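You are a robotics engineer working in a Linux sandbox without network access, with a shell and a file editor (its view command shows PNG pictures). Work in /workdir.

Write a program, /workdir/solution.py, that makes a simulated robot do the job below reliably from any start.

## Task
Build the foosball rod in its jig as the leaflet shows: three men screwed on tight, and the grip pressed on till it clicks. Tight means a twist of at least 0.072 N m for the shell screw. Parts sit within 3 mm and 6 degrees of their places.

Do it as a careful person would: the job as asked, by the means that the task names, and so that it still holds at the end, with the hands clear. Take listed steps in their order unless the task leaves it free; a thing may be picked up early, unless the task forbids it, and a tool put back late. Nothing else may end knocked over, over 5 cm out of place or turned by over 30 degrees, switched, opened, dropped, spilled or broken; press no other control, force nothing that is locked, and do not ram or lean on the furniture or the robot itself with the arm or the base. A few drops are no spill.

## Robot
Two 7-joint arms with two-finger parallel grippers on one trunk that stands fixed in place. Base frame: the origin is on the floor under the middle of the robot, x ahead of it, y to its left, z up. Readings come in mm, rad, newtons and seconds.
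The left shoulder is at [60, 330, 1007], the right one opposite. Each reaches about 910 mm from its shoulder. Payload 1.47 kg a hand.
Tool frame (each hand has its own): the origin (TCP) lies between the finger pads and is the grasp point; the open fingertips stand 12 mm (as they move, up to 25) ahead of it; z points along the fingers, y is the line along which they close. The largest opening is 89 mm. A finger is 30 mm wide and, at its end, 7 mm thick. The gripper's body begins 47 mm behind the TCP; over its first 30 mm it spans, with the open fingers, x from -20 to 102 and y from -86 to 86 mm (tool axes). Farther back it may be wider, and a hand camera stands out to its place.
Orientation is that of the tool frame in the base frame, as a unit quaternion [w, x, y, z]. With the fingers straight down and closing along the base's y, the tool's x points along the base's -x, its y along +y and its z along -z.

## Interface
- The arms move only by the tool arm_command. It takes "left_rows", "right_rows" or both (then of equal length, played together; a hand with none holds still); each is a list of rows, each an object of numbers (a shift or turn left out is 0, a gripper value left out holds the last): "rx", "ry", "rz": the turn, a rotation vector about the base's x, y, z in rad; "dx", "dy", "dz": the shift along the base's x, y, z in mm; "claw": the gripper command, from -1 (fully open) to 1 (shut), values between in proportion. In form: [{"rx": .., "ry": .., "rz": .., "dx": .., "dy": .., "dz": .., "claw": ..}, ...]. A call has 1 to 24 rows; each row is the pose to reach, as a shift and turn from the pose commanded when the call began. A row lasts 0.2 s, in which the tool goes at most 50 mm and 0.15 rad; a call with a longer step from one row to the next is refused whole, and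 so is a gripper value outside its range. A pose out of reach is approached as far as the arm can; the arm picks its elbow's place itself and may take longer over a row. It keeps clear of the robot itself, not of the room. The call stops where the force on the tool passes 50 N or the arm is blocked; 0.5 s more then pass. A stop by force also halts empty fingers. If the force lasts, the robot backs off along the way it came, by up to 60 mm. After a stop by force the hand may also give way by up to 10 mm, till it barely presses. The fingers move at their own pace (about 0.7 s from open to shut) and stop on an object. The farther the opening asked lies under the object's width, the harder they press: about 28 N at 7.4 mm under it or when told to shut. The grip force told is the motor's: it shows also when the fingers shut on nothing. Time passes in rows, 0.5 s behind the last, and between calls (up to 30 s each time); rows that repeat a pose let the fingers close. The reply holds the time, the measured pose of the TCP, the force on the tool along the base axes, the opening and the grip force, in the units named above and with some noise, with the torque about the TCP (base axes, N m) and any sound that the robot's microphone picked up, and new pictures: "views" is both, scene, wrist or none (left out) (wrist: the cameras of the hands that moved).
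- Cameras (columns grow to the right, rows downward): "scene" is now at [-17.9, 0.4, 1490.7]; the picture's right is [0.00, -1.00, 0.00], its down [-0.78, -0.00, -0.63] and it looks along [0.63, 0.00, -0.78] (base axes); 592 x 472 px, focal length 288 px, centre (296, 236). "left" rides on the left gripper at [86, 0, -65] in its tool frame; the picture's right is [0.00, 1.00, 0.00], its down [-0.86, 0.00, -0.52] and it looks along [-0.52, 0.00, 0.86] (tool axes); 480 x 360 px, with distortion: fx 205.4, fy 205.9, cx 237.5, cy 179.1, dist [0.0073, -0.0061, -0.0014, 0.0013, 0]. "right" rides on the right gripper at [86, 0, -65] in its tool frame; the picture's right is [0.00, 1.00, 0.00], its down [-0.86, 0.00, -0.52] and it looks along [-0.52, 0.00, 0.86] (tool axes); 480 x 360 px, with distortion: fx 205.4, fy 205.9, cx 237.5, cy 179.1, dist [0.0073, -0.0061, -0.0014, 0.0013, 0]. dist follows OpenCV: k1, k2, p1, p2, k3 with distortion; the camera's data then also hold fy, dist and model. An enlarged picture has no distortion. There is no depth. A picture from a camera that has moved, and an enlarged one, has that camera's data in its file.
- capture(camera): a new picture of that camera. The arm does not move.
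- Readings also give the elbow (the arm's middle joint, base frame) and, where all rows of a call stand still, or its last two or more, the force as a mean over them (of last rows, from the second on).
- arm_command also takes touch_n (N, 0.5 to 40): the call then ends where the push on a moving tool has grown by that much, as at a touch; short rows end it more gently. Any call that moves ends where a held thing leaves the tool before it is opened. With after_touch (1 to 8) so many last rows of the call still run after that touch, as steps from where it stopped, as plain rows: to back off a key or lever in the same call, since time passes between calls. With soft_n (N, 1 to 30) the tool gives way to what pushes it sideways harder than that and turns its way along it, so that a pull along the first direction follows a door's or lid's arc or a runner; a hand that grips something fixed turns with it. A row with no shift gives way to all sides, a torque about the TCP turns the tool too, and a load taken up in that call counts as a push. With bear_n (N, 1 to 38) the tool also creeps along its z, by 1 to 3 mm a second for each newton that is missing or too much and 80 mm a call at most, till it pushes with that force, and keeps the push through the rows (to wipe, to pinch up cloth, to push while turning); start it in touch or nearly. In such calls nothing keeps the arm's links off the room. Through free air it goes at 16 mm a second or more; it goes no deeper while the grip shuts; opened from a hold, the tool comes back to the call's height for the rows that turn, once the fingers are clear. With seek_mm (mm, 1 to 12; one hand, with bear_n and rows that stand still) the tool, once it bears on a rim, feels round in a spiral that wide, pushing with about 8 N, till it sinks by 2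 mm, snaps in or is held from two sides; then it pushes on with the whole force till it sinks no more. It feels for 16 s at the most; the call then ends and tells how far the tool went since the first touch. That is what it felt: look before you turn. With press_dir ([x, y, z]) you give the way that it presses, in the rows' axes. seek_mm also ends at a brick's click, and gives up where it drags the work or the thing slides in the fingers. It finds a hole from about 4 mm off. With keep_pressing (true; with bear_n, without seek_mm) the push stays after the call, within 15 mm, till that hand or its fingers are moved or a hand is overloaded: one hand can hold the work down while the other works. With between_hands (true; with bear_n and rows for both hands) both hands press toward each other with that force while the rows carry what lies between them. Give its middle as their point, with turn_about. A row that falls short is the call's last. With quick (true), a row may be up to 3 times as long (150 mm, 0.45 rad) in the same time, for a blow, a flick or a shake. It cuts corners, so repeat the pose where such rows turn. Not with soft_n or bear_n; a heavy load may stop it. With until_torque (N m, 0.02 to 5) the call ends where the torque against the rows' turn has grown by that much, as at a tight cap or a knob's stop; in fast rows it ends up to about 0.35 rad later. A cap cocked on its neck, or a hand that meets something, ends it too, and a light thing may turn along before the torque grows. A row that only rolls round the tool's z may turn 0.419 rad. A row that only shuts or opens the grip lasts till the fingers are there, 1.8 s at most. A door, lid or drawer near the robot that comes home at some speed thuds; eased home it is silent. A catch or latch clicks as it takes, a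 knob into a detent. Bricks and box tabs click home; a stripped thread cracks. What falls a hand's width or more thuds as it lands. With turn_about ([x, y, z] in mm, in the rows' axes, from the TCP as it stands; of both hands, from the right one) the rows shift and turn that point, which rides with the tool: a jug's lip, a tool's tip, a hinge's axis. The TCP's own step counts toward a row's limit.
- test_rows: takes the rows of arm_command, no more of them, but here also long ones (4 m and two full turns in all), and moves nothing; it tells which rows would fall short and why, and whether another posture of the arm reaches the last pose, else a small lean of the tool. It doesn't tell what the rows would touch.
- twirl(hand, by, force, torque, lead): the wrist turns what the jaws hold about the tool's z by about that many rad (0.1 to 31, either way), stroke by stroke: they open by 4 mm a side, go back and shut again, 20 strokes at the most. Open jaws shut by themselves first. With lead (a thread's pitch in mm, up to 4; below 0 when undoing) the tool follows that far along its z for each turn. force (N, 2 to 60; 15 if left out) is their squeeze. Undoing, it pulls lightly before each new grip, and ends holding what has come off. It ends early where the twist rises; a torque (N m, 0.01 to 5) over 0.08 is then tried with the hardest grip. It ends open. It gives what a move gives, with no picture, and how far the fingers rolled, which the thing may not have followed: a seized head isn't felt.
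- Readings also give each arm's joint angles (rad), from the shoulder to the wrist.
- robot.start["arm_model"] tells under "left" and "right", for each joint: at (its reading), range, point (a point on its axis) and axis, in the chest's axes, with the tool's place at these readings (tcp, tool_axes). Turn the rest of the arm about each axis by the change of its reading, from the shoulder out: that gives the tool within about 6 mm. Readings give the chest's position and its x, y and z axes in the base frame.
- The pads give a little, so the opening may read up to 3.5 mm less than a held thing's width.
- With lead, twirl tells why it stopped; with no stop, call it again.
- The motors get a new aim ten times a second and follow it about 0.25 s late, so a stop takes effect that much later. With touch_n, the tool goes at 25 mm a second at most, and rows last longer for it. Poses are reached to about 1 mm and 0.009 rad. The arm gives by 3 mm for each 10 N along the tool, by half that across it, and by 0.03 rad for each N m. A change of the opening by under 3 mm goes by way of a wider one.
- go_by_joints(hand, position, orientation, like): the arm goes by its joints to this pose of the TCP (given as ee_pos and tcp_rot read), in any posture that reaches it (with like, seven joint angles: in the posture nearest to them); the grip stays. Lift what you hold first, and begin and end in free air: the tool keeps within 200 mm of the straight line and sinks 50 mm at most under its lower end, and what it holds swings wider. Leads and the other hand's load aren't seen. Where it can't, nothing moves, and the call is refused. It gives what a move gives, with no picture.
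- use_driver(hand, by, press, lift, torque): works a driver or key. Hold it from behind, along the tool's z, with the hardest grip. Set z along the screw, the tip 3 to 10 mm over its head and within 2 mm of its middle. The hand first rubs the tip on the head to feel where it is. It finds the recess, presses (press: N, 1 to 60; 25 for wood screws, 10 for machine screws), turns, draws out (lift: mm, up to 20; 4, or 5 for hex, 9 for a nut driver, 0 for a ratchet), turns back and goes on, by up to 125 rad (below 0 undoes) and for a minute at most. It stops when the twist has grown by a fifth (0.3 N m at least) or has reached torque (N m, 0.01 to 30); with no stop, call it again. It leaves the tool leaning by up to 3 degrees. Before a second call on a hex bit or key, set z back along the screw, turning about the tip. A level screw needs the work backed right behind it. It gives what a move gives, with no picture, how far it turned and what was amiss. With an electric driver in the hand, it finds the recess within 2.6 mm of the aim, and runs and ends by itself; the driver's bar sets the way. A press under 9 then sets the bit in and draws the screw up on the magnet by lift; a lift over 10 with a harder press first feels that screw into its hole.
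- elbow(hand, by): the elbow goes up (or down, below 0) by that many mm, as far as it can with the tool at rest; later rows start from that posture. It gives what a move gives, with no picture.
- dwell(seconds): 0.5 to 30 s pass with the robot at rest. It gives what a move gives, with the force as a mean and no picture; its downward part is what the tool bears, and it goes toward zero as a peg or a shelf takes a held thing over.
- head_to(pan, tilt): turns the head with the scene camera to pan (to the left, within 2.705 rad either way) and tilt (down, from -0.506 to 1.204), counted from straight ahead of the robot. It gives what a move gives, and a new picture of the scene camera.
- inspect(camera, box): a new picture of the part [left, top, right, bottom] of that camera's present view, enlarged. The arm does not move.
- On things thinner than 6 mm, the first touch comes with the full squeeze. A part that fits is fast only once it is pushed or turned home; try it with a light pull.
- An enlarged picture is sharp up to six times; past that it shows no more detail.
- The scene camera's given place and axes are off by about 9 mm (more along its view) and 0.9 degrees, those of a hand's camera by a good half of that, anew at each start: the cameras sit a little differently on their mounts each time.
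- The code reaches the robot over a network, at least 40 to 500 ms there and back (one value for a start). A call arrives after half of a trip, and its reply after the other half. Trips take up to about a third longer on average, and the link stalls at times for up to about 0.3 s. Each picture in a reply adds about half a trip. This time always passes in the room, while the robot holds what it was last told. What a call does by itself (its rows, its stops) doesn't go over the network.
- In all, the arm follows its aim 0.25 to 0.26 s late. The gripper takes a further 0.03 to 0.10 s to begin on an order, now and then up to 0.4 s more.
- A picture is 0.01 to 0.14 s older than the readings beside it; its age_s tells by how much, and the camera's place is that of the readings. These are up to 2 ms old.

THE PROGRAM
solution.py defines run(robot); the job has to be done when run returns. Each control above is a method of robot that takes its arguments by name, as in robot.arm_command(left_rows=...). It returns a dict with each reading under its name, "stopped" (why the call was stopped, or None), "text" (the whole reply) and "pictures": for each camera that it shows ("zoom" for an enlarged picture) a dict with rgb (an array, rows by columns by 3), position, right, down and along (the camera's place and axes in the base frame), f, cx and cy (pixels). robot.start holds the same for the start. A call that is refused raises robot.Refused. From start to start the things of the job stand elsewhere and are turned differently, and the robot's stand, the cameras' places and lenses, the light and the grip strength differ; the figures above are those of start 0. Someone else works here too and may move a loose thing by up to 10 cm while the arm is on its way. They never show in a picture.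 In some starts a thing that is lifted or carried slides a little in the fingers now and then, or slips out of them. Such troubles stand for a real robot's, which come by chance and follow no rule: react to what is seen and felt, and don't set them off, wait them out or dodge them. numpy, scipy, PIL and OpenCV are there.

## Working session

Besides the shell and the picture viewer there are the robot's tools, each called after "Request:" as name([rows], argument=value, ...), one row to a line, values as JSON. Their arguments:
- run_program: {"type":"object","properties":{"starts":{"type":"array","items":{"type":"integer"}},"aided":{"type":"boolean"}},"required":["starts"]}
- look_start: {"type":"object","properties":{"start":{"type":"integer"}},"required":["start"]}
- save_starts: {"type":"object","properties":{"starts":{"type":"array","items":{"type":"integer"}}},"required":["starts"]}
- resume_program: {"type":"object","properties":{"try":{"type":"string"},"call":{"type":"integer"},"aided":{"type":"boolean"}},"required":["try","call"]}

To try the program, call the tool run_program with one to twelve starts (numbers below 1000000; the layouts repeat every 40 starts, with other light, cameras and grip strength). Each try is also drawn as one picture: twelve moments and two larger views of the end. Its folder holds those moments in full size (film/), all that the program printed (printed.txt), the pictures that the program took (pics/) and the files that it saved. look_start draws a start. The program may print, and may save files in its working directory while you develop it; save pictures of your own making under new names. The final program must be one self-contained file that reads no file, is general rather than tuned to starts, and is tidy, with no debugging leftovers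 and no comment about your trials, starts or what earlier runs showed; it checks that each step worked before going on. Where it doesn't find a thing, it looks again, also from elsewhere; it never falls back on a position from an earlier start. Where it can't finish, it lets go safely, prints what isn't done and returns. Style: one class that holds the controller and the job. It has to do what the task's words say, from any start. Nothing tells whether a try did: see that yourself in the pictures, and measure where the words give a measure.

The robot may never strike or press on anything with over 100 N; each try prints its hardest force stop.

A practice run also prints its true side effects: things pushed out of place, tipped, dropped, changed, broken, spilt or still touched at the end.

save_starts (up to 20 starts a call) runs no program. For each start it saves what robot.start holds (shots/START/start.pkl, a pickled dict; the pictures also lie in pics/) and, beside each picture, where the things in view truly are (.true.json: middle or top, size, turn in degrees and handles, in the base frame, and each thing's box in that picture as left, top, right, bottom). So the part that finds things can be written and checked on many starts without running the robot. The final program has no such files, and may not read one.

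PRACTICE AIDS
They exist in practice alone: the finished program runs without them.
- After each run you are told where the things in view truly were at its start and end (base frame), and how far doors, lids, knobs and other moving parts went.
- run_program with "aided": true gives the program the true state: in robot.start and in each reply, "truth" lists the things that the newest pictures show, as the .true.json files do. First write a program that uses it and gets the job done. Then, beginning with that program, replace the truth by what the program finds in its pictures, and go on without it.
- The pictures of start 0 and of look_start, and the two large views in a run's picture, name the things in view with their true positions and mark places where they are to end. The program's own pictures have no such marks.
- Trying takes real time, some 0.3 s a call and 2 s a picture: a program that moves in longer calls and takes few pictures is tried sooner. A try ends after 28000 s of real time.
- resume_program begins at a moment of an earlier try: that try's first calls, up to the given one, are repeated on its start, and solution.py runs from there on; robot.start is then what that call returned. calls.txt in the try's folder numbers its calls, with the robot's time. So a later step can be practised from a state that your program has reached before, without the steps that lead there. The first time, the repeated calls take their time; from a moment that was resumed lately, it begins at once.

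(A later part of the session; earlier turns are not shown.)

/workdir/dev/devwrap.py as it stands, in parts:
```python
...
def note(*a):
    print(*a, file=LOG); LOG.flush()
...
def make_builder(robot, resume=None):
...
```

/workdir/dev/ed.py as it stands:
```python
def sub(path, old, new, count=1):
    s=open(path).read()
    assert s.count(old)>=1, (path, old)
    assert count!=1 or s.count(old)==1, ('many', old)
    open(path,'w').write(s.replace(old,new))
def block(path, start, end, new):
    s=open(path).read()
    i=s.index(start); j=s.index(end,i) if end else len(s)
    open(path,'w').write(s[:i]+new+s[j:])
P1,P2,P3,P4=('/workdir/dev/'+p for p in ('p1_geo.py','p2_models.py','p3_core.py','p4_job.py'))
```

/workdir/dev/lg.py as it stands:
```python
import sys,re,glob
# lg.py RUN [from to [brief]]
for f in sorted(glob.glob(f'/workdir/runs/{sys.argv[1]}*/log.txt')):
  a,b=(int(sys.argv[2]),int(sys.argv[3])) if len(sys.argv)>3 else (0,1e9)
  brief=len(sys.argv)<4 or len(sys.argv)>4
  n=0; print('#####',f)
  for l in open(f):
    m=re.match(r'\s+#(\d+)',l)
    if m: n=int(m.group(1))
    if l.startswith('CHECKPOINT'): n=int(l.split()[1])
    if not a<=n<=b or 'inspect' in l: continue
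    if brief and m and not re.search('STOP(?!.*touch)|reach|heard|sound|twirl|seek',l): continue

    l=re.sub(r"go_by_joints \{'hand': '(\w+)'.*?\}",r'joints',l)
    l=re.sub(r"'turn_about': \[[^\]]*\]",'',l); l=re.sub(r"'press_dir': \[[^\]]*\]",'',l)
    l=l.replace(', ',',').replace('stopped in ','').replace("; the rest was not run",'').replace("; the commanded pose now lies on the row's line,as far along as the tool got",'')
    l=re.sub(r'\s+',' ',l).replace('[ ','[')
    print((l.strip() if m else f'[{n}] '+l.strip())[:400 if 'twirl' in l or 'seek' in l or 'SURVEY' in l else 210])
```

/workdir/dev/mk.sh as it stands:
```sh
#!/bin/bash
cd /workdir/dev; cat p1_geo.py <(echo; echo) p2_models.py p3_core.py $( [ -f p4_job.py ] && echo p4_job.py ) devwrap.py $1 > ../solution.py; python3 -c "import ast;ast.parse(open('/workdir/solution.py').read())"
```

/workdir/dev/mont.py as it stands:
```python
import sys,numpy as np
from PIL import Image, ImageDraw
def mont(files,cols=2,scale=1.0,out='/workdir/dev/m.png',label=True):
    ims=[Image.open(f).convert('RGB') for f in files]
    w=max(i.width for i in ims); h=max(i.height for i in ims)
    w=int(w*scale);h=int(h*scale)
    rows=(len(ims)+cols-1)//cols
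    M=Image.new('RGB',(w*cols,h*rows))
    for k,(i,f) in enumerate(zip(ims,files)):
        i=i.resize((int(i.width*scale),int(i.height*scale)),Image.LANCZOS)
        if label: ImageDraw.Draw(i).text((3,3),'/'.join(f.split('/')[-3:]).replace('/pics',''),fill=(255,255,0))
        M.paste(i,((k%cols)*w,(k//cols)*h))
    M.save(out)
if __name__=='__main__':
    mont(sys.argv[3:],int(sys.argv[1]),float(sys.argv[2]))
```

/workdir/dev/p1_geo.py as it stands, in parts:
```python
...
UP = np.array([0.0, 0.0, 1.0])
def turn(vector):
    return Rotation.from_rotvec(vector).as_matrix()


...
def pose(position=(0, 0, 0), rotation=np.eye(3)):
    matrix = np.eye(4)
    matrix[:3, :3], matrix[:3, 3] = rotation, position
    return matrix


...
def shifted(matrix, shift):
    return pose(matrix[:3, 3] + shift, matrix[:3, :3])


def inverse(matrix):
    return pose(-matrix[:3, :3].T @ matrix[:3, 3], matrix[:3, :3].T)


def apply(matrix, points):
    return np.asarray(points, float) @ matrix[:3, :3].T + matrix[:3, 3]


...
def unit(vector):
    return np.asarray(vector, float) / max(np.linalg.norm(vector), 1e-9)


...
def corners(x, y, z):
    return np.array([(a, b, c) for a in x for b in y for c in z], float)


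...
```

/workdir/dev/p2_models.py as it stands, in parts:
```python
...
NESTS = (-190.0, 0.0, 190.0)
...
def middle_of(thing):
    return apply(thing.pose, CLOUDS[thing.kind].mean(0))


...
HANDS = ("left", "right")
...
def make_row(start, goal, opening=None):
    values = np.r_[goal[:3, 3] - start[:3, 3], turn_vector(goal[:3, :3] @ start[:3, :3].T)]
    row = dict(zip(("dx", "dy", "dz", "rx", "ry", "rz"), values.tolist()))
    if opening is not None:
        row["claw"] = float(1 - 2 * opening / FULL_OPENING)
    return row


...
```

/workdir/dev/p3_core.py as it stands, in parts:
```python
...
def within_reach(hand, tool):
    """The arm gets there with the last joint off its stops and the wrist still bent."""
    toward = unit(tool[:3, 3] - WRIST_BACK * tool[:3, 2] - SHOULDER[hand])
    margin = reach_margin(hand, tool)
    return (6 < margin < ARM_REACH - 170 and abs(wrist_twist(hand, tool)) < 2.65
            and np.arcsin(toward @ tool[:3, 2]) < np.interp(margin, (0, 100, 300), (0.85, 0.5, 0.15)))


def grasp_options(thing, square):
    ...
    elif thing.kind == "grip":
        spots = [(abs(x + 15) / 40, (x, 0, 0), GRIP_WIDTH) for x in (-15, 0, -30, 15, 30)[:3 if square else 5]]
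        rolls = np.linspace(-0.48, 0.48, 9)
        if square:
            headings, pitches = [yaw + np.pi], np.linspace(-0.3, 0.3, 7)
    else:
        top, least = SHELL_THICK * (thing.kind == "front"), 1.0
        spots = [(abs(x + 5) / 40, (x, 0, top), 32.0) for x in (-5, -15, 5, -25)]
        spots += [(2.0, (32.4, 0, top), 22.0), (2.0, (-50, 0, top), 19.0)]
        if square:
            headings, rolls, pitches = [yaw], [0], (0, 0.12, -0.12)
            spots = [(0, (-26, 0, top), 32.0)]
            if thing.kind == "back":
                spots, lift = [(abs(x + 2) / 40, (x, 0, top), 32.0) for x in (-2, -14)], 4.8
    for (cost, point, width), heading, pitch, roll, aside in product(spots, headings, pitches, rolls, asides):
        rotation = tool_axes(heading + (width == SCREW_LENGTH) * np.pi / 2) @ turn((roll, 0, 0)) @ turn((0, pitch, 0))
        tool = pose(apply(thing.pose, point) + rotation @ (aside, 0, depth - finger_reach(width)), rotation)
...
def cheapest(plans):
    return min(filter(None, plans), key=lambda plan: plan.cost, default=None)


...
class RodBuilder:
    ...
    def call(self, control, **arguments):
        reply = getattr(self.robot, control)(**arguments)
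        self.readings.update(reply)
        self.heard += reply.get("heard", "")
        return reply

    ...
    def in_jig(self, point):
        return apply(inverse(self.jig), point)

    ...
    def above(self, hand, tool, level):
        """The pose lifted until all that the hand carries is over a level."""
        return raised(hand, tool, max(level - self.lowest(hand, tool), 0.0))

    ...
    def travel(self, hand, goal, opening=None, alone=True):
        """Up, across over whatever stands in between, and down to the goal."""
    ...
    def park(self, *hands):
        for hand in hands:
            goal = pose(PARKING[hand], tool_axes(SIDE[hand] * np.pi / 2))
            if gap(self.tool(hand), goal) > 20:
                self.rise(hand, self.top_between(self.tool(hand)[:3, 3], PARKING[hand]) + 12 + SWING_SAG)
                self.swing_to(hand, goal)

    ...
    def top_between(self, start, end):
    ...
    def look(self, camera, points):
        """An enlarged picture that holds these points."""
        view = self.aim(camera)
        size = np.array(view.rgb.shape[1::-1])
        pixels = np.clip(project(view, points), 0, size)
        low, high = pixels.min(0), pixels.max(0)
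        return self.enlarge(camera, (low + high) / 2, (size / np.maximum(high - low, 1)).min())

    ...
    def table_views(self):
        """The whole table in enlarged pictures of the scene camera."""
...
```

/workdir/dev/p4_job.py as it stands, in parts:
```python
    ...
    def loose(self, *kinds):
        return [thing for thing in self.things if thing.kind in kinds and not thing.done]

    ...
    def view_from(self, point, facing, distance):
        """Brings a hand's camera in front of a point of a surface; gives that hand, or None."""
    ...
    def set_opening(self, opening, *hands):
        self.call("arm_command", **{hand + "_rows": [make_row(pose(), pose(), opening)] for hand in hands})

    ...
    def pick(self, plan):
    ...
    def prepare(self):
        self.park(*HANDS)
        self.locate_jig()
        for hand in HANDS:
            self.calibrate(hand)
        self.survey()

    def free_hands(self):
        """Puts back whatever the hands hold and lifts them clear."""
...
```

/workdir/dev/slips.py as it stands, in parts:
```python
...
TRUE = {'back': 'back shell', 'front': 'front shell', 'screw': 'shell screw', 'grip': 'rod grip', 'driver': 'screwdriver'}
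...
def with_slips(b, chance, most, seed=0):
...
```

View /workdir/dev/m.png

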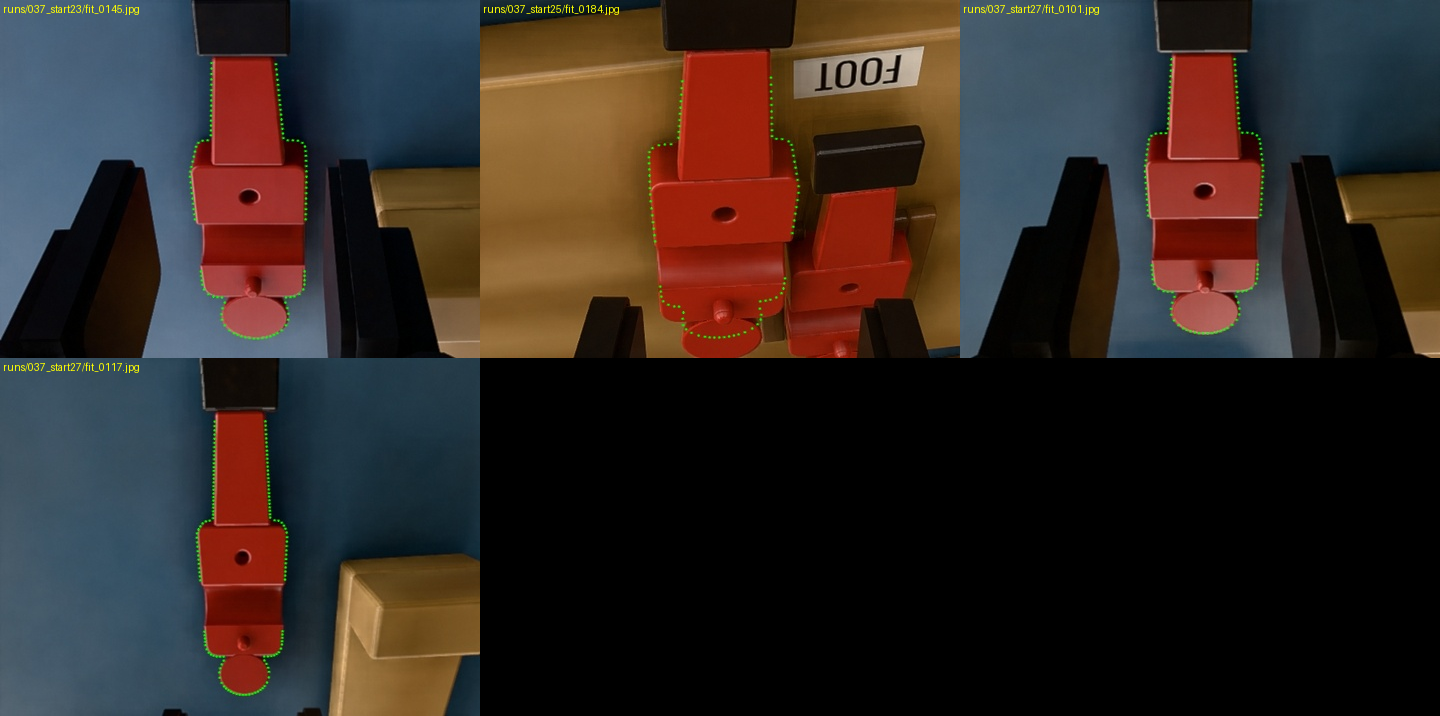

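```bash
cd /workdir/dev; sed -n 34,56p p2_models.py; cat > e3.py <<'E'
from ed import *
sub(P3,"[(2.0, (32.4, 0, top), 22.0), (2.0, (-50, 0, top), 19.0)]","[(2.0, (39, 0, top), 22.0), (2.0, (-56, 0, top), 23.0)]")
E
python3 e3.py
cat slips.py > x17.py; cat >> x17.py <<'E'
def run(robot):
    b = make_builder(robot); with_slips(b, {}, 0); s = b.robot; rng = s.rng
    def drop(kind):
        cands = [t for t in b.loose(kind) if not getattr(t, 'used', 0)]
        plan = cheapest(b.plan(t, square=False) for t in cands)
        if not plan: return
        b.pick(plan); hand, thing = plan.hand, plan.thing
        for _ in range(200):
            mode = rng.random()
            if mode < 0.4: p = (rng.uniform(-70, 30), rng.choice(NESTS) + rng.uniform(-45, 45))
            elif mode < 0.6: p = (rng.choice([-94, 61, 0, -149]) + rng.uniform(-15, 15), rng.uniform(-260, 260))
            elif mode < 0.8: p = (rng.uniform(-100, 60), rng.choice([-1, 1]) * rng.uniform(235, 330))
            else: p = (rng.uniform(-160, 130), rng.uniform(-400, 400))
            rot = turn(UP * rng.uniform(-3.2, 3.2)) @ thing.pose[:3, :3]
            if kind == 'screw': rot = turn(rng.normal(0, 0.15, 3)) @ rot
            place = pose(apply(b.jig, (*p, 40)), rot); tool = place @ inverse(thing.in_hand)
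            tool = b.above(hand, tool, b.top_between(tool[:3, 3], tool[:3, 3]) + 12)
            way = turn(UP * rng.uniform(-3.2, 3.2))[:, 0]
            if within_reach(hand, tool) and within_reach(hand, shifted(tool, way * 60)) and within_reach(hand, shifted(tool, -way * 50)) and all(
                    np.linalg.norm((middle_of(t) - place[:3, 3])[:2]) > 90 for t in b.things if getattr(t, 'used', 0)): break
        v = rng.uniform(3, 22)
        b.travel(hand, shifted(tool, -way * v * 2.5))
        rows = [make_row(pose(), pose(way * v * (i + 1)), thing.gripped_width + 5 if i else None) for i in range(4)]
        b.call('arm_command', **{hand + '_rows': rows}); b.held[hand] = None
        b.set_opening(50, hand); b.park(*HANDS)
        s.seen.clear(); views = b.table_views(); truth = list(s.seen)
        others = [t for t in b.things if t is not thing]
        tr = [t for t in truth if TRUE[kind] in t['name'] and all(np.linalg.norm(middle_of(o) - t['centre']) > (12 if kind != 'driver' else 0) for o in others if o.kind == kind)]
        t = min(tr, key=lambda t: np.linalg.norm((t['centre'] - place[:3, 3])[:2]), default=None)
        note('DROPPED', kind, np.round(p), t and (b.in_jig(t['centre']).round(), t['yaw'], t['tilt']))
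        b.things = others
        if t:
            c = np.array(t['centre']); r = {'screw': 35, 'driver': 120}.get(kind, 80); close = []
            b.clutter = np.vstack([b.clutter, c + UP * 15])
            for side in (1, -1, 0):
                h = b.view_from(c, unit(UP + side * 0.6 * b.jig[:3, 1]), {'screw': 170, 'driver': 260}.get(kind, 210))
                if h: close.append(b.look(h, c + corners((-r, r), (-r, r), [0])))
            pickle.dump(dict(kind=kind, true=t, truth=truth, scene=views, close=close, jig=b.jig, others=others, clutter=b.clutter, aimed=place), open(f'data_{s.n:04d}.pkl', 'wb'))
            R = turn(UP * np.radians(t['yaw'] + 90))
            b.things.append(Record(kind=kind, pose=pose(c, R), done=False, used=1, share=1))
    def safe(f, *a):
        try: f(*a)
        except Trouble as e: note('TROUBLE', e); b.free_hands()
    b.prepare()
    if rng.random() < 0.4:
        for n in (190., 0.): safe(b.seat_shell, 'back', n)
        for k in ('back', 'front', 'screw', 'front', 'grip', 'front', 'screw', 'screw', 'driver'): safe(drop, k)
    else:
        for n in (190., 0., -190.): safe(b.seat_shell, 'back', n)
        safe(b.lay_rod); safe(b.seat_shell, 'front', float(rng.choice([0, -190])))
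        for k in ('screw', 'screw', 'front', 'screw', 'front', 'driver', 'grip'): safe(drop, k)
    b.park(*HANDS)
E
./mk.sh x17.py
```

```text
ATTEMPTS, SWEEPS = 5, 6


def half_man(side):
    """The convex pieces of a shell: torso, head, legs and the black foot.

    The origin is on the rod's axis, x points to the head, z from back to front.
    """
    rim = []
    for inset, z in ((0.0, 0.0), (0.0, SHELL_THICK - 0.5), (0.5, SHELL_THICK)):
        for x, y, radius, quarter in ((18.0, 11.05, 5.0, 0), (-27.0, 13.05, 3.0, 1)):
            for angle in (quarter + np.linspace(0, 1, 4)) * np.pi / 2:
                a, b = x + (radius - inset) * np.cos(angle), y + (radius - inset) * np.sin(angle)
                rim += [(a, b, z), (a, -b, z)]
    head = np.vstack([np.c_[ring(11.1 * np.cos(a), 24) + (32.4, 0), np.full(24, 10.5 * np.sin(a))]
                      for a in np.linspace(0, 1.4, 7)])
    legs = np.vstack([corners([-30], (-10.1, 10.1), (0, 5.3)), corners([-62], (-7.6, 7.6), (0, 5.3))])
    foot = corners((-77, -62), (-11, 11), (0, 6.5))
    return [part * (1, 1, side) for part in (np.array(rim), head, legs, foot)]


def make_model(parts, covers=(), marks=(), real=None, channel=redness, contrast=7.0, spacing=1.5, slack=0.4):
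    """parts give the outline, covers only hide it, marks are light patches on the upper face."""
```

Request:
run_program(starts=[40,41,42,43,44,45,46,47,48,49,52,53], aided=true)

```text
start 40: the program ran to its end; ended at 491 s after 338 calls; force stops 0; side effects: none; picture: runs/038_start40/film.png
truly, at the start (base frame, mm): foosball man back shell middle [520.0, 106.0, 749.0], turned 156.0 degrees; foosball man front shell middle [576.0, -665.0, 746.0], turned -164.0 degrees; foosball man back shell middle [594.0, 386.0, 749.0], turned -67.0 degrees; foosball man front shell middle [548.0, -428.0, 746.0], turned -106.0 degrees; foosball man back shell middle [581.0, 294.0, 749.0], turned -87.0 degrees; foosball man front shell middle [786.0, -638.0, 746.0], turned 83.0 degrees; spare foosball rod middle [814.0, -130.0, 760.0], turned 180.0 degrees; shell screw middle [569.0, 248.0, 753.0], turned -50.0 degrees; shell screw middle [519.0, -72.0, 753.0], turned 107.0 degrees; shell screw middle [771.0, 18.0, 753.0], turned -69.0 degrees; rod grip middle [649.0, -482.0, 756.0], turned -26.0 degrees; cross screwdriver middle [547.0, -252.0, 755.0], turned 92.0 degrees
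truly, at the end (base frame, mm): foosball man back shell middle [692.0, -316.0, 769.0], turned 13.0 degrees; foosball man front shell middle [724.0, -197.0, 769.0], turned 77.0 degrees; foosball man back shell middle [676.0, -130.0, 767.0], turned -90.0 degrees; foosball man front shell middle [649.0, -131.0, 780.0], turned -156.0 degrees; foosball man back shell middle [676.0, 60.0, 767.0], turned -90.0 degrees; foosball man front shell middle [781.0, -645.0, 746.0], turned 89.0 degrees; spare foosball rod middle [814.0, -130.0, 760.0], turned 180.0 degrees; shell screw middle [644.0, 27.0, 771.0], turned 37.0 degrees; shell screw middle [540.0, -77.0, 743.0], turned -84.0 degrees; rod grip middle [541.0, -105.0, 756.0], turned 41.0 degrees

start 41: the program ran to its end; ended at 384 s after 285 calls; force stops 0; side effects: none; picture: runs/038_start41/film.png
truly, at the start (base frame, mm): foosball man back shell middle [586.0, 170.0, 749.0], turned -87.0 degrees; foosball man front shell middle [650.0, -542.0, 746.0], turned -155.0 degrees; foosball man back shell middle [577.0, 257.0, 749.0], turned -89.0 degrees; foosball man front shell middle [554.0, -488.0, 746.0], turned -166.0 degrees; foosball man back shell middle [599.0, 389.0, 749.0], turned -100.0 degrees; foosball man front shell middle [712.0, -643.0, 746.0], turned -88.0 degrees; spare foosball rod middle [814.0, -130.0, 760.0], turned 180.0 degrees; shell screw middle [523.0, 46.0, 753.0], turned 38.0 degrees; shell screw middle [491.0, -288.0, 753.0], turned 4.0 degrees; shell screw middle [763.0, 228.0, 753.0], turned 118.0 degrees; rod grip middle [745.0, -459.0, 756.0], turned -6.0 degrees; cross screwdriver middle [550.0, -284.0, 755.0], turned 83.0 degrees
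truly, at the end (base frame, mm): foosball man back shell middle [675.0, -197.0, 767.0], turned -90.0 degrees; foosball man front shell middle [609.0, -357.0, 764.0], turned 29.0 degrees; foosball man back shell middle [676.0, 12.0, 767.0], turned -88.0 degrees; foosball man front shell middle [722.0, -317.0, 768.0], turned 27.0 degrees; foosball man back shell middle [599.0, 389.0, 749.0], turned -100.0 degrees; foosball man front shell middle [553.0, 24.0, 760.0], turned 14.0 degrees; spare foosball rod middle [814.0, -130.0, 760.0], turned 180.0 degrees; shell screw middle [509.0, 41.0, 743.0], turned 108.0 degrees; shell screw middle [575.0, -44.0, 743.0], turned 83.0 degrees; rod grip middle [644.0, -118.0, 774.0], turned -177.0 degrees

start 42: the program ran to its end; ended at 584 s after 366 calls; force stops 0; side effects: none; picture: runs/038_start42/film.png
truly, at the start (base frame, mm): foosball man back shell middle [520.0, 176.0, 749.0], turned -88.0 degrees; foosball man front shell middle [498.0, -425.0, 746.0], turned 111.0 degrees; foosball man back shell middle [525.0, 234.0, 749.0], turned -90.0 degrees; foosball man front shell middle [517.0, -523.0, 746.0], turned 95.0 degrees; foosball man back shell middle [520.0, 333.0, 749.0], turned 165.0 degrees; foosball man front shell middle [544.0, -645.0, 746.0], turned -108.0 degrees; spare foosball rod middle [764.0, -130.0, 760.0], turned 180.0 degrees; shell screw middle [452.0, -46.0, 753.0], turned -68.0 degrees; shell screw middle [462.0, -14.0, 753.0], turned 54.0 degrees; shell screw middle [727.0, -141.0, 753.0], turned 113.0 degrees; rod grip middle [696.0, -493.0, 756.0], turned -6.0 degrees; cross screwdriver middle [482.0, -206.0, 755.0], turned 94.0 degrees
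truly, at the end (base frame, mm): foosball man back shell middle [626.0, -130.0, 767.0], turned -90.0 degrees; foosball man front shell middle [681.0, -475.0, 746.0], turned 2.0 degrees; foosball man back shell middle [582.0, 151.0, 756.0], turned -21.0 degrees; foosball man front shell middle [507.0, -372.0, 746.0], turned -150.0 degrees; foosball man back shell middle [626.0, 60.0, 767.0], turned -90.0 degrees; foosball man front shell middle [643.0, -145.0, 778.0], turned 165.0 degrees; spare foosball rod middle [764.0, -130.0, 760.0], turned 180.0 degrees; shell screw middle [687.0, -341.0, 761.0], turned 165.0 degrees; shell screw middle [509.0, -82.0, 753.0], turned 97.0 degrees; shell screw middle [540.0, -206.0, 753.0], turned -81.0 degrees; rod grip middle [567.0, -318.0, 775.0], turned 77.0 degrees

start 43: the program ran to its end; ended at 608 s after 395 calls; force stops 0; side effects: none; picture: runs/038_start43/film.png
truly, at the start (base frame, mm): foosball man back shell middle [426.0, 368.0, 749.0], turned -79.0 degrees; foosball man front shell middle [455.0, -221.0, 746.0], turned 84.0 degrees; foosball man back shell middle [439.0, 429.0, 749.0], turned -90.0 degrees; foosball man front shell middle [506.0, -308.0, 746.0], turned -86.0 degrees; foosball man back shell middle [431.0, 494.0, 749.0], turned -87.0 degrees; foosball man front shell middle [490.0, -439.0, 746.0], turned 70.0 degrees; spare foosball rod middle [664.0, 70.0, 760.0], turned 180.0 degrees; shell screw middle [471.0, 573.0, 753.0], turned 25.0 degrees; shell screw middle [396.0, -173.0, 753.0], turned -160.0 degrees; shell screw middle [382.0, 101.0, 753.0], turned -129.0 degrees; rod grip middle [736.0, -293.0, 756.0], turned -34.0 degrees; cross screwdriver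 middle [395.0, -46.0, 755.0], turned 86.0 degrees
truly, at the end (base frame, mm): foosball man back shell middle [526.0, 70.0, 767.0], turned -90.0 degrees; foosball man front shell middle [591.0, 125.0, 768.0], turned -116.0 degrees; foosball man back shell middle [526.0, -120.0, 767.0], turned -90.0 degrees; foosball man front shell middle [526.0, -120.0, 777.0], turned -90.0 degrees; foosball man back shell middle [526.0, 260.0, 767.0], turned -90.0 degrees; foosball man front shell middle [625.0, -217.0, 746.0], turned 175.0 degrees; spare foosball rod middle [543.0, 70.0, 771.0], turned 180.0 degrees; shell screw middle [456.0, 198.0, 771.0], turned -161.0 degrees; shell screw middle [505.0, -85.0, 761.0], turned -82.0 degrees; rod grip middle [560.0, -246.0, 787.0], turned 180.0 degrees

start 44: the program ran to its end; ended at 464 s after 348 calls; force stops 0; side effects: none; picture: runs/038_start44/film.png
truly, at the start (base frame, mm): foosball man back shell middle [455.0, 278.0, 749.0], turned 29.0 degrees; foosball man front shell middle [488.0, -303.0, 746.0], turned 95.0 degrees; foosball man back shell middle [490.0, 384.0, 749.0], turned 94.0 degrees; foosball man front shell middle [467.0, -416.0, 746.0], turned -128.0 degrees; foosball man back shell middle [483.0, 510.0, 749.0], turned -120.0 degrees; foosball man front shell middle [591.0, -598.0, 746.0], turned 38.0 degrees; spare foosball rod middle [714.0, -30.0, 760.0], turned 180.0 degrees; shell screw middle [386.0, 357.0, 753.0], turned 153.0 degrees; shell screw middle [398.0, 109.0, 753.0], turned 54.0 degrees; shell screw middle [672.0, 205.0, 753.0], turned 4.0 degrees; rod grip middle [604.0, -357.0, 756.0], turned -16.0 degrees; cross screwdriver middle [436.0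, -81.0, 755.0], turned 79.0 degrees
truly, at the end (base frame, mm): foosball man back shell middle [576.0, -30.0, 767.0], turned -90.0 degrees; foosball man front shell middle [412.0, 2.0, 746.0], turned -156.0 degrees; foosball man back shell middle [575.0, -220.0, 768.0], turned -91.0 degrees; foosball man front shell middle [576.0, -30.0, 777.0], turned -90.0 degrees; foosball man back shell middle [576.0, 160.0, 767.0], turned -90.0 degrees; foosball man front shell middle [509.0, -244.0, 768.0], turned -116.0 degrees; spare foosball rod middle [714.0, -30.0, 760.0], turned 180.0 degrees; shell screw middle [597.0, -64.0, 771.0], turned 131.0 degrees; shell screw middle [545.0, 284.0, 753.0], turned 103.0 degrees; shell screw middle [590.0, 138.0, 775.0], turned -19.0 degrees; rod grip middle [576.0, -445.0, 756.0], turned -21.0 degrees

start 45: the program ran to its end; ended at 549 s after 357 calls; force stops 0; side effects: none; picture: runs/038_start45/film.png
truly, at the start (base frame, mm): foosball man back shell middle [479.0, 302.0, 749.0], turned -77.0 degrees; foosball man front shell middle [467.0, -282.0, 746.0], turned -96.0 degrees; foosball man back shell middle [462.0, 377.0, 749.0], turned -85.0 degrees; foosball man front shell middle [476.0, -361.0, 746.0], turned -106.0 degrees; foosball man back shell middle [448.0, 493.0, 749.0], turned -171.0 degrees; foosball man front shell middle [598.0, -516.0, 746.0], turned -168.0 degrees; spare foosball rod middle [714.0, 20.0, 760.0], turned -180.0 degrees; shell screw middle [680.0, 323.0, 753.0], turned -31.0 degrees; shell screw middle [390.0, 252.0, 753.0], turned 40.0 degrees; rod grip middle [604.0, -340.0, 756.0], turned -38.0 degrees; cross screwdriver middle [419.0, -63.0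, 755.0], turned 86.0 degrees
truly, at the end (base frame, mm): foosball man back shell middle [518.0, -112.0, 769.0], turned -166.0 degrees; foosball man front shell middle [497.0, 101.0, 764.0], turned 72.0 degrees; foosball man back shell middle [576.0, 210.0, 767.0], turned -90.0 degrees; foosball man front shell middle [651.0, -281.0, 746.0], turned -134.0 degrees; foosball man back shell middle [575.0, 20.0, 767.0], turned -90.0 degrees; foosball man front shell middle [594.0, -517.0, 746.0], turned -165.0 degrees; spare foosball rod middle [714.0, 20.0, 760.0], turned -180.0 degrees; shell screw middle [638.0, 241.0, 761.0], turned -63.0 degrees; rod grip middle [450.0, -9.0, 756.0], turned 176.0 degrees

start 46: the program ran to its end; ended at 664 s after 421 calls; force stops 0; side effects: none; picture: runs/038_start46/film.png
truly, at the start (base frame, mm): foosball man back shell middle [536.0, 265.0, 749.0], turned -78.0 degrees; foosball man front shell middle [581.0, -327.0, 746.0], turned -100.0 degrees; foosball man back shell middle [517.0, 341.0, 749.0], turned -79.0 degrees; foosball man front shell middle [521.0, -427.0, 746.0], turned -77.0 degrees; foosball man back shell middle [540.0, 484.0, 749.0], turned -67.0 degrees; foosball man front shell middle [622.0, -566.0, 746.0], turned 148.0 degrees; spare foosball rod middle [764.0, -30.0, 760.0], turned -180.0 degrees; shell screw middle [721.0, -27.0, 753.0], turned -52.0 degrees; shell screw middle [500.0, 207.0, 753.0], turned 56.0 degrees; shell screw middle [485.0, 15.0, 753.0], turned 60.0 degrees; rod grip middle [673.0, -430.0, 756.0], turned -42.0 degrees; cross screwdriver middle [512.0, -173.0, 755.0], turned 88.0 degrees
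truly, at the end (base frame, mm): foosball man back shell middle [626.0, -220.0, 767.0], turned -90.0 degrees; foosball man front shell middle [626.0, -29.0, 777.0], turned -90.0 degrees; foosball man back shell middle [626.0, -30.0, 767.0], turned -90.0 degrees; foosball man front shell middle [617.0, 19.0, 784.0], turned -44.0 degrees; foosball man back shell middle [497.0, 404.0, 749.0], turned -44.0 degrees; foosball man front shell middle [533.0, -296.0, 757.0], turned -11.0 degrees; spare foosball rod middle [643.0, -30.0, 770.0], turned -179.0 degrees; shell screw middle [679.0, -179.0, 761.0], turned -103.0 degrees; shell screw middle [581.0, 191.0, 761.0], turned 167.0 degrees; shell screw middle [513.0, 22.0, 753.0], turned -9.0 degrees; rod grip middle [613.0, -291.0, 771.0], turned 174.0 degrees

start 47: the program ran to its end; ended at 549 s after 417 calls; force stops 0; side effects: none; picture: runs/038_start47/film.png
truly, at the start (base frame, mm): foosball man back shell middle [577.0, 336.0, 749.0], turned 117.0 degrees; foosball man front shell middle [538.0, -307.0, 746.0], turned 153.0 degrees; foosball man back shell middle [592.0, 430.0, 749.0], turned -86.0 degrees; foosball man front shell middle [628.0, -480.0, 746.0], turned -86.0 degrees; foosball man back shell middle [569.0, 549.0, 749.0], turned -54.0 degrees; foosball man front shell middle [648.0, -328.0, 746.0], turned 147.0 degrees; spare foosball rod middle [814.0, 20.0, 760.0], turned 180.0 degrees; shell screw middle [498.0, 448.0, 753.0], turned -153.0 degrees; shell screw middle [515.0, 238.0, 753.0], turned -63.0 degrees; shell screw middle [529.0, 45.0, 753.0], turned 141.0 degrees; rod grip middle [757.0, -363.0, 756.0], turned -24.0 degrees; cross screwdriver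 middle [523.0, -122.0, 755.0], turned 91.0 degrees
truly, at the end (base frame, mm): foosball man back shell middle [675.0, -170.0, 767.0], turned -90.0 degrees; foosball man front shell middle [542.0, 75.0, 756.0], turned -177.0 degrees; foosball man back shell middle [675.0, 210.0, 767.0], turned -90.0 degrees; foosball man front shell middle [615.0, -273.0, 746.0], turned 41.0 degrees; foosball man back shell middle [675.0, 20.0, 767.0], turned -90.0 degrees; foosball man front shell middle [675.0, -170.0, 777.0], turned -90.0 degrees; spare foosball rod middle [692.0, 19.0, 771.0], turned 180.0 degrees; shell screw middle [660.0, 161.0, 761.0], turned 141.0 degrees; shell screw middle [613.0, -40.0, 761.0], turned 169.0 degrees; shell screw middle [709.0, 333.0, 771.0], turned 147.0 degrees; rod grip middle [761.0, -274.0, 765.0], turned -90.0 degrees

start 48: the program ran to its end; ended at 547 s after 350 calls; force stops 0; side effects: none; picture: runs/038_start48/film.png
truly, at the start (base frame, mm): foosball man back shell middle [558.0, 193.0, 749.0], turned -57.0 degrees; foosball man front shell middle [505.0, -579.0, 746.0], turned -18.0 degrees; foosball man back shell middle [531.0, 282.0, 749.0], turned -92.0 degrees; foosball man front shell middle [536.0, -371.0, 746.0], turned -99.0 degrees; foosball man back shell middle [542.0, 405.0, 749.0], turned -74.0 degrees; foosball man front shell middle [612.0, -479.0, 746.0], turned 33.0 degrees; spare foosball rod middle [764.0, -80.0, 760.0], turned 180.0 degrees; shell screw middle [464.0, 31.0, 753.0], turned 2.0 degrees; shell screw middle [525.0, 79.0, 753.0], turned 13.0 degrees; shell screw middle [479.0, 242.0, 753.0], turned -56.0 degrees; rod grip middle [708.0, -412.0,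 756.0], turned -21.0 degrees; cross screwdriver middle [490.0, -221.0, 755.0], turned 86.0 degrees
truly, at the end (base frame, mm): foosball man back shell middle [647.0, 103.0, 782.0], turned -60.0 degrees; foosball man front shell middle [549.0, 15.0, 765.0], turned 41.0 degrees; foosball man back shell middle [626.0, 110.0, 767.0], turned -90.0 degrees; foosball man front shell middle [633.0, -345.0, 759.0], turned 18.0 degrees; foosball man back shell middle [626.0, -80.0, 767.0], turned -90.0 degrees; foosball man front shell middle [523.0, -329.0, 746.0], turned 177.0 degrees; spare foosball rod middle [764.0, -80.0, 760.0], turned 180.0 degrees; shell screw middle [509.0, 167.0, 743.0], turned -77.0 degrees; shell screw middle [586.0, -251.0, 761.0], turned 154.0 degrees; shell screw middle [670.0, -28.0, 761.0], turned 137.0 degrees; rod grip middle [498.0, -185.0, 767.0], turned -124.0 degrees

start 49: the program ran to its end; ended at 510 s after 329 calls; force stops 0; side effects: none; picture: runs/038_start49/film.png
truly, at the start (base frame, mm): foosball man back shell middle [492.0, 207.0, 749.0], turned -112.0 degrees; foosball man front shell middle [471.0, -372.0, 747.0], turned -111.0 degrees; foosball man back shell middle [468.0, 299.0, 749.0], turned -78.0 degrees; foosball man front shell middle [468.0, -481.0, 746.0], turned -107.0 degrees; foosball man back shell middle [538.0, 420.0, 749.0], turned 105.0 degrees; foosball man front shell middle [549.0, -643.0, 746.0], turned -127.0 degrees; spare foosball rod middle [714.0, -80.0, 760.0], turned 180.0 degrees; shell screw middle [412.0, 102.0, 753.0], turned -39.0 degrees; shell screw middle [754.0, 141.0, 753.0], turned 104.0 degrees; shell screw middle [480.0, -14.0, 753.0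], turned 36.0 degrees; rod grip middle [603.0, -493.0, 756.0], turned -21.0 degrees; cross screwdriver middle [434.0, -132.0, 755.0], turned 92.0 degrees; leaflet middle [877.0, -72.0, 873.0], turned -90.0 degrees
truly, at the end (base frame, mm): foosball man back shell middle [575.0, -80.0, 767.0], turned -90.0 degrees; foosball man front shell middle [551.0, -430.0, 746.0], turned -166.0 degrees; foosball man back shell middle [576.0, 110.0, 767.0], turned -90.0 degrees; foosball man front shell middle [612.0, -360.0, 746.0], turned -73.0 degrees; foosball man back shell middle [533.0, 56.0, 770.0], turned -28.0 degrees; foosball man front shell middle [454.0, 92.0, 761.0], turned 78.0 degrees; spare foosball rod middle [714.0, -80.0, 760.0], turned 180.0 degrees; shell screw middle [535.0, -94.0, 768.0], turned 110.0 degrees; shell screw middle [670.0, -125.0, 753.0], turned 75.0 degrees; shell screw middle [480.0, -14.0, 753.0], turned 36.0 degrees; rod grip middle [565.0, 158.0, 774.0], turned -82.0 degrees

start 52: the program ran to its end; ended at 466 s after 312 calls; force stops 0; side effects: none; picture: runs/038_start52/film.png
truly, at the start (base frame, mm): foosball man back shell middle [477.0, 246.0, 749.0], turned -75.0 degrees; foosball man front shell middle [518.0, -325.0, 746.0], turned -97.0 degrees; foosball man back shell middle [486.0, 333.0, 749.0], turned -93.0 degrees; foosball man front shell middle [551.0, -539.0, 746.0], turned -78.0 degrees; foosball man back shell middle [493.0, 506.0, 749.0], turned -155.0 degrees; foosball man front shell middle [465.0, -417.0, 746.0], turned -102.0 degrees; spare foosball rod middle [714.0, -30.0, 760.0], turned 180.0 degrees; shell screw middle [465.0, 156.0, 753.0], turned 27.0 degrees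; shell screw middle [402.0, 335.0, 753.0], turned -47.0 degrees; shell screw middle [386.0, 160.0, 753.0], turned 85.0 degrees; rod grip middle [651.0, -371.0, 756.0], turned -24.0 degrees; cross screwdriver middle [438.0, -163.0, 755.0], turned 79.0 degrees
truly, at the end (base frame, mm): foosball man back shell middle [576.0, -220.0, 767.0], turned -90.0 degrees; foosball man front shell middle [476.0, 167.0, 759.0], turned 48.0 degrees; foosball man back shell middle [576.0, 160.0, 767.0], turned -90.0 degrees; foosball man front shell middle [409.0, -180.0, 756.0], turned -22.0 degrees; foosball man back shell middle [576.0, -30.0, 767.0], turned -90.0 degrees; foosball man front shell middle [576.0, -30.0, 777.0], turned -90.0 degrees; spare foosball rod middle [593.0, -30.0, 771.0], turned -180.0 degrees; shell screw middle [480.0, 141.0, 743.0], turned 20.0 degrees; shell screw middle [636.0, 251.0, 753.0], turned 1.0 degrees; shell screw middle [624.0, 32.0, 761.0], turned -121.0 degrees; rod grip middle [657.0, -371.0, 756.0], turned -24.0 degrees

start 53: the program crashed; ended at 64 s after 41 calls; force stops 0; side effects: none; picture: runs/038_start53/film.png
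truly, at the start (base frame, mm): foosball man back shell middle [408.0, 269.0, 749.0], turned -83.0 degrees; foosball man front shell middle [442.0, -348.0, 746.0], turned 94.0 degrees; foosball man back shell middle [440.0, 356.0, 749.0], turned -95.0 degrees; foosball man front shell middle [567.0, -557.0, 746.0], turned -85.0 degrees; foosball man back shell middle [428.0, 428.0, 749.0], turned -77.0 degrees; foosball man front shell middle [425.0, -500.0, 746.0], turned 12.0 degrees; spare foosball rod middle [664.0, -30.0, 760.0], turned 180.0 degrees; shell screw middle [420.0, -37.0, 753.0], turned -55.0 degrees; shell screw middle [365.0, 116.0, 753.0], turned 163.0 degrees; shell screw middle [703.0, 132.0, 753.0], turned 113.0 degrees; rod grip middle [592.0, -370.0, 756.0], turned -36.0 degrees; cross screwdriver middle [377.0, -147.0, 755.0], turned 90.0 degrees
truly, at the end (base frame, mm): foosball man back shell middle [408.0, 269.0, 749.0], turned -83.0 degrees; foosball man front shell middle [442.0, -348.0, 746.0], turned 94.0 degrees; foosball man back shell middle [440.0, 356.0, 749.0], turned -95.0 degrees; foosball man front shell middle [567.0, -557.0, 746.0], turned -85.0 degrees; foosball man back shell middle [428.0, 428.0, 749.0], turned -77.0 degrees; foosball man front shell middle [425.0, -500.0, 746.0], turned 12.0 degrees; spare foosball rod middle [664.0, -30.0, 760.0], turned 180.0 degrees; shell screw middle [420.0, -37.0, 753.0], turned -55.0 degrees; shell screw middle [365.0, 116.0, 753.0], turned 163.0 degrees; rod grip middle [592.0, -370.0, 756.0], turned -36.0 degrees; cross screwdriver middle [377.0, -147.0, 755.0], turned 90.0 degrees; leaflet middle [866.0, 17.0, 873.0], turned -90.0 degrees
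Traceback (most recent call last):
  File "solution.py", line 2059, in run
    b.prepare()
    ~~~~~~~~~^^
  File "solution.py", line 1817, in prepare
    self.calibrate(hand)
    ~~~~~~~~~~~~~~^^^^^^
  File "solution.py", line 1917, in g
    o = f(b, *a, **k)
  File "solution.py", line 1143, in calibrate
    raise Trouble(f"the {hand} camera does not find the jig's labels")
<run_path>.Trouble: the left camera does not find the jig's labels
```

```bash
cd /workdir; python3 dev/lg.py 038_start53 0 45 | cut -c1-110 | head -30; ls runs/038_start53/pics/*zoom.png | wc -l; cd dev; python3 mont.py 6 0.5 $(ls ../runs/038_start53/pics/*zoom.png | head -18); grep -h TROUBLE ../runs/038*/log.txt
```

```text
##### /workdir/runs/038_start53/log.txt
#1 t3 joints lx0 [300.2,559.8,1060.4] F[-0.6,-0.5,-0.6] T[0.0,-0.05,0.01] w89.0 g0.0
#2 t8 joints rx0 [299.1,-560.0,1059.7] F[-0.7,0.0,0.2] T[0.01,-0.02,0.02] w88.8 g0.1
#3 t9 head_to {'pan': 0.0,'tilt': 0.85}
#7 t17 joints lx0 [408.1,66.4,918.4] F[0.5,0.2,1.2] T[0.02,0.0,0.03] w89.0 g0.0
#8 t18 lx2 [408.7,66.5,920.0] F[-1.0,0.3,0.8] T[-0.03,-0.03,0.04] w89.0 g0.1
#9 t19 dwell {'seconds': 0.5}
#12 t25 joints lx0 [429.6,51.0,888.0] F[0.5,0.7,-0.7] T[-0.03,-0.01,0.0] w89.0 g0.1
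#13 t26 lx3 [429.0,50.1,854.3] F[0.6,-0.5,0.9] T[0.0,-0.01,-0.01] w89.0 g0.0
#14 t28 dwell {'seconds': 0.5}
#17 t30 lx2 [428.7,50.8,888.1] F[-0.3,0.1,-0.8] T[0.0,0.02,0.01] w89.0 g0.1
#18 t33 joints lx0 [520.9,129.9,915.4] F[-0.1,0.9,-0.1] T[0.01,0.02,0.03] w89.0 g0.1
#19 t34 lx2 [520.6,128.7,913.8] F[-0.5,0.2,0.3] T[0.0,0.01,-0.03] w89.0 g0.1
#20 t35 dwell {'seconds': 0.5}
#23 t40 joints lx0 [445.6,77.0,881.8] F[0.3,-0.2,0.3] T[0.02,-0.03,-0.01] w89.0 g0.0
#24 t41 lx2 [444.8,78.0,858.7] F[-0.8,-0.8,0.2] T[0.0,0.01,0.0] w89.0 g0.1
#25 t43 dwell {'seconds': 0.5}
#28 t47 lx8 [440.8,64.4,903.8] F[-0.1,-0.2,-0.1] T[-0.01,-0.02,0.02] w89.0 g0.1 q[0.64,0.09,0.1,2.14,-0.37,0.9
#29 t48 dwell {'seconds': 0.5}
#32 t53 joints lx0 [446.2,74.8,877.0] F[0.2,-0.9,-0.5] T[0.01,0.03,0.0] w89.0 g0.0
#33 t54 lx2 [446.4,74.4,859.4] F[-0.2,-0.5,0.0] T[0.0,0.0,0.0] w89.0 g0.0
#34 t56 dwell {'seconds': 0.5}
#37 t60 joints lx0 [452.3,83.7,905.0] F[-0.4,-0.4,0.0] T[-0.02,-0.01,-0.02] w89.0 g0.0
#38 t62 lx2 [452.4,83.9,903.8] F[0.7,0.0,0.3] T[0.01,-0.01,0.01] w89.0 g0.0
#39 t63 dwell {'seconds': 0.5}
17
TROUBLE the front shell slipped out of the right hand
TROUBLE the back shell slipped out of the left hand
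TROUBLE the back shell slipped out of the right hand
TROUBLE the back shell is not where it was
TROUBLE the screwdriver is not where it was
TROUBLE the grip is not where it was
TROUBLE the grip is not where it was
TROUBLE the front shell slipped out of the right hand
TROUBLE the fingers did not get the back shell
TROUBLE the screwdriver is not where it was
TROUBLE the screwdriver is not where it was
TROUBLE the grip slipped out of the right hand
```

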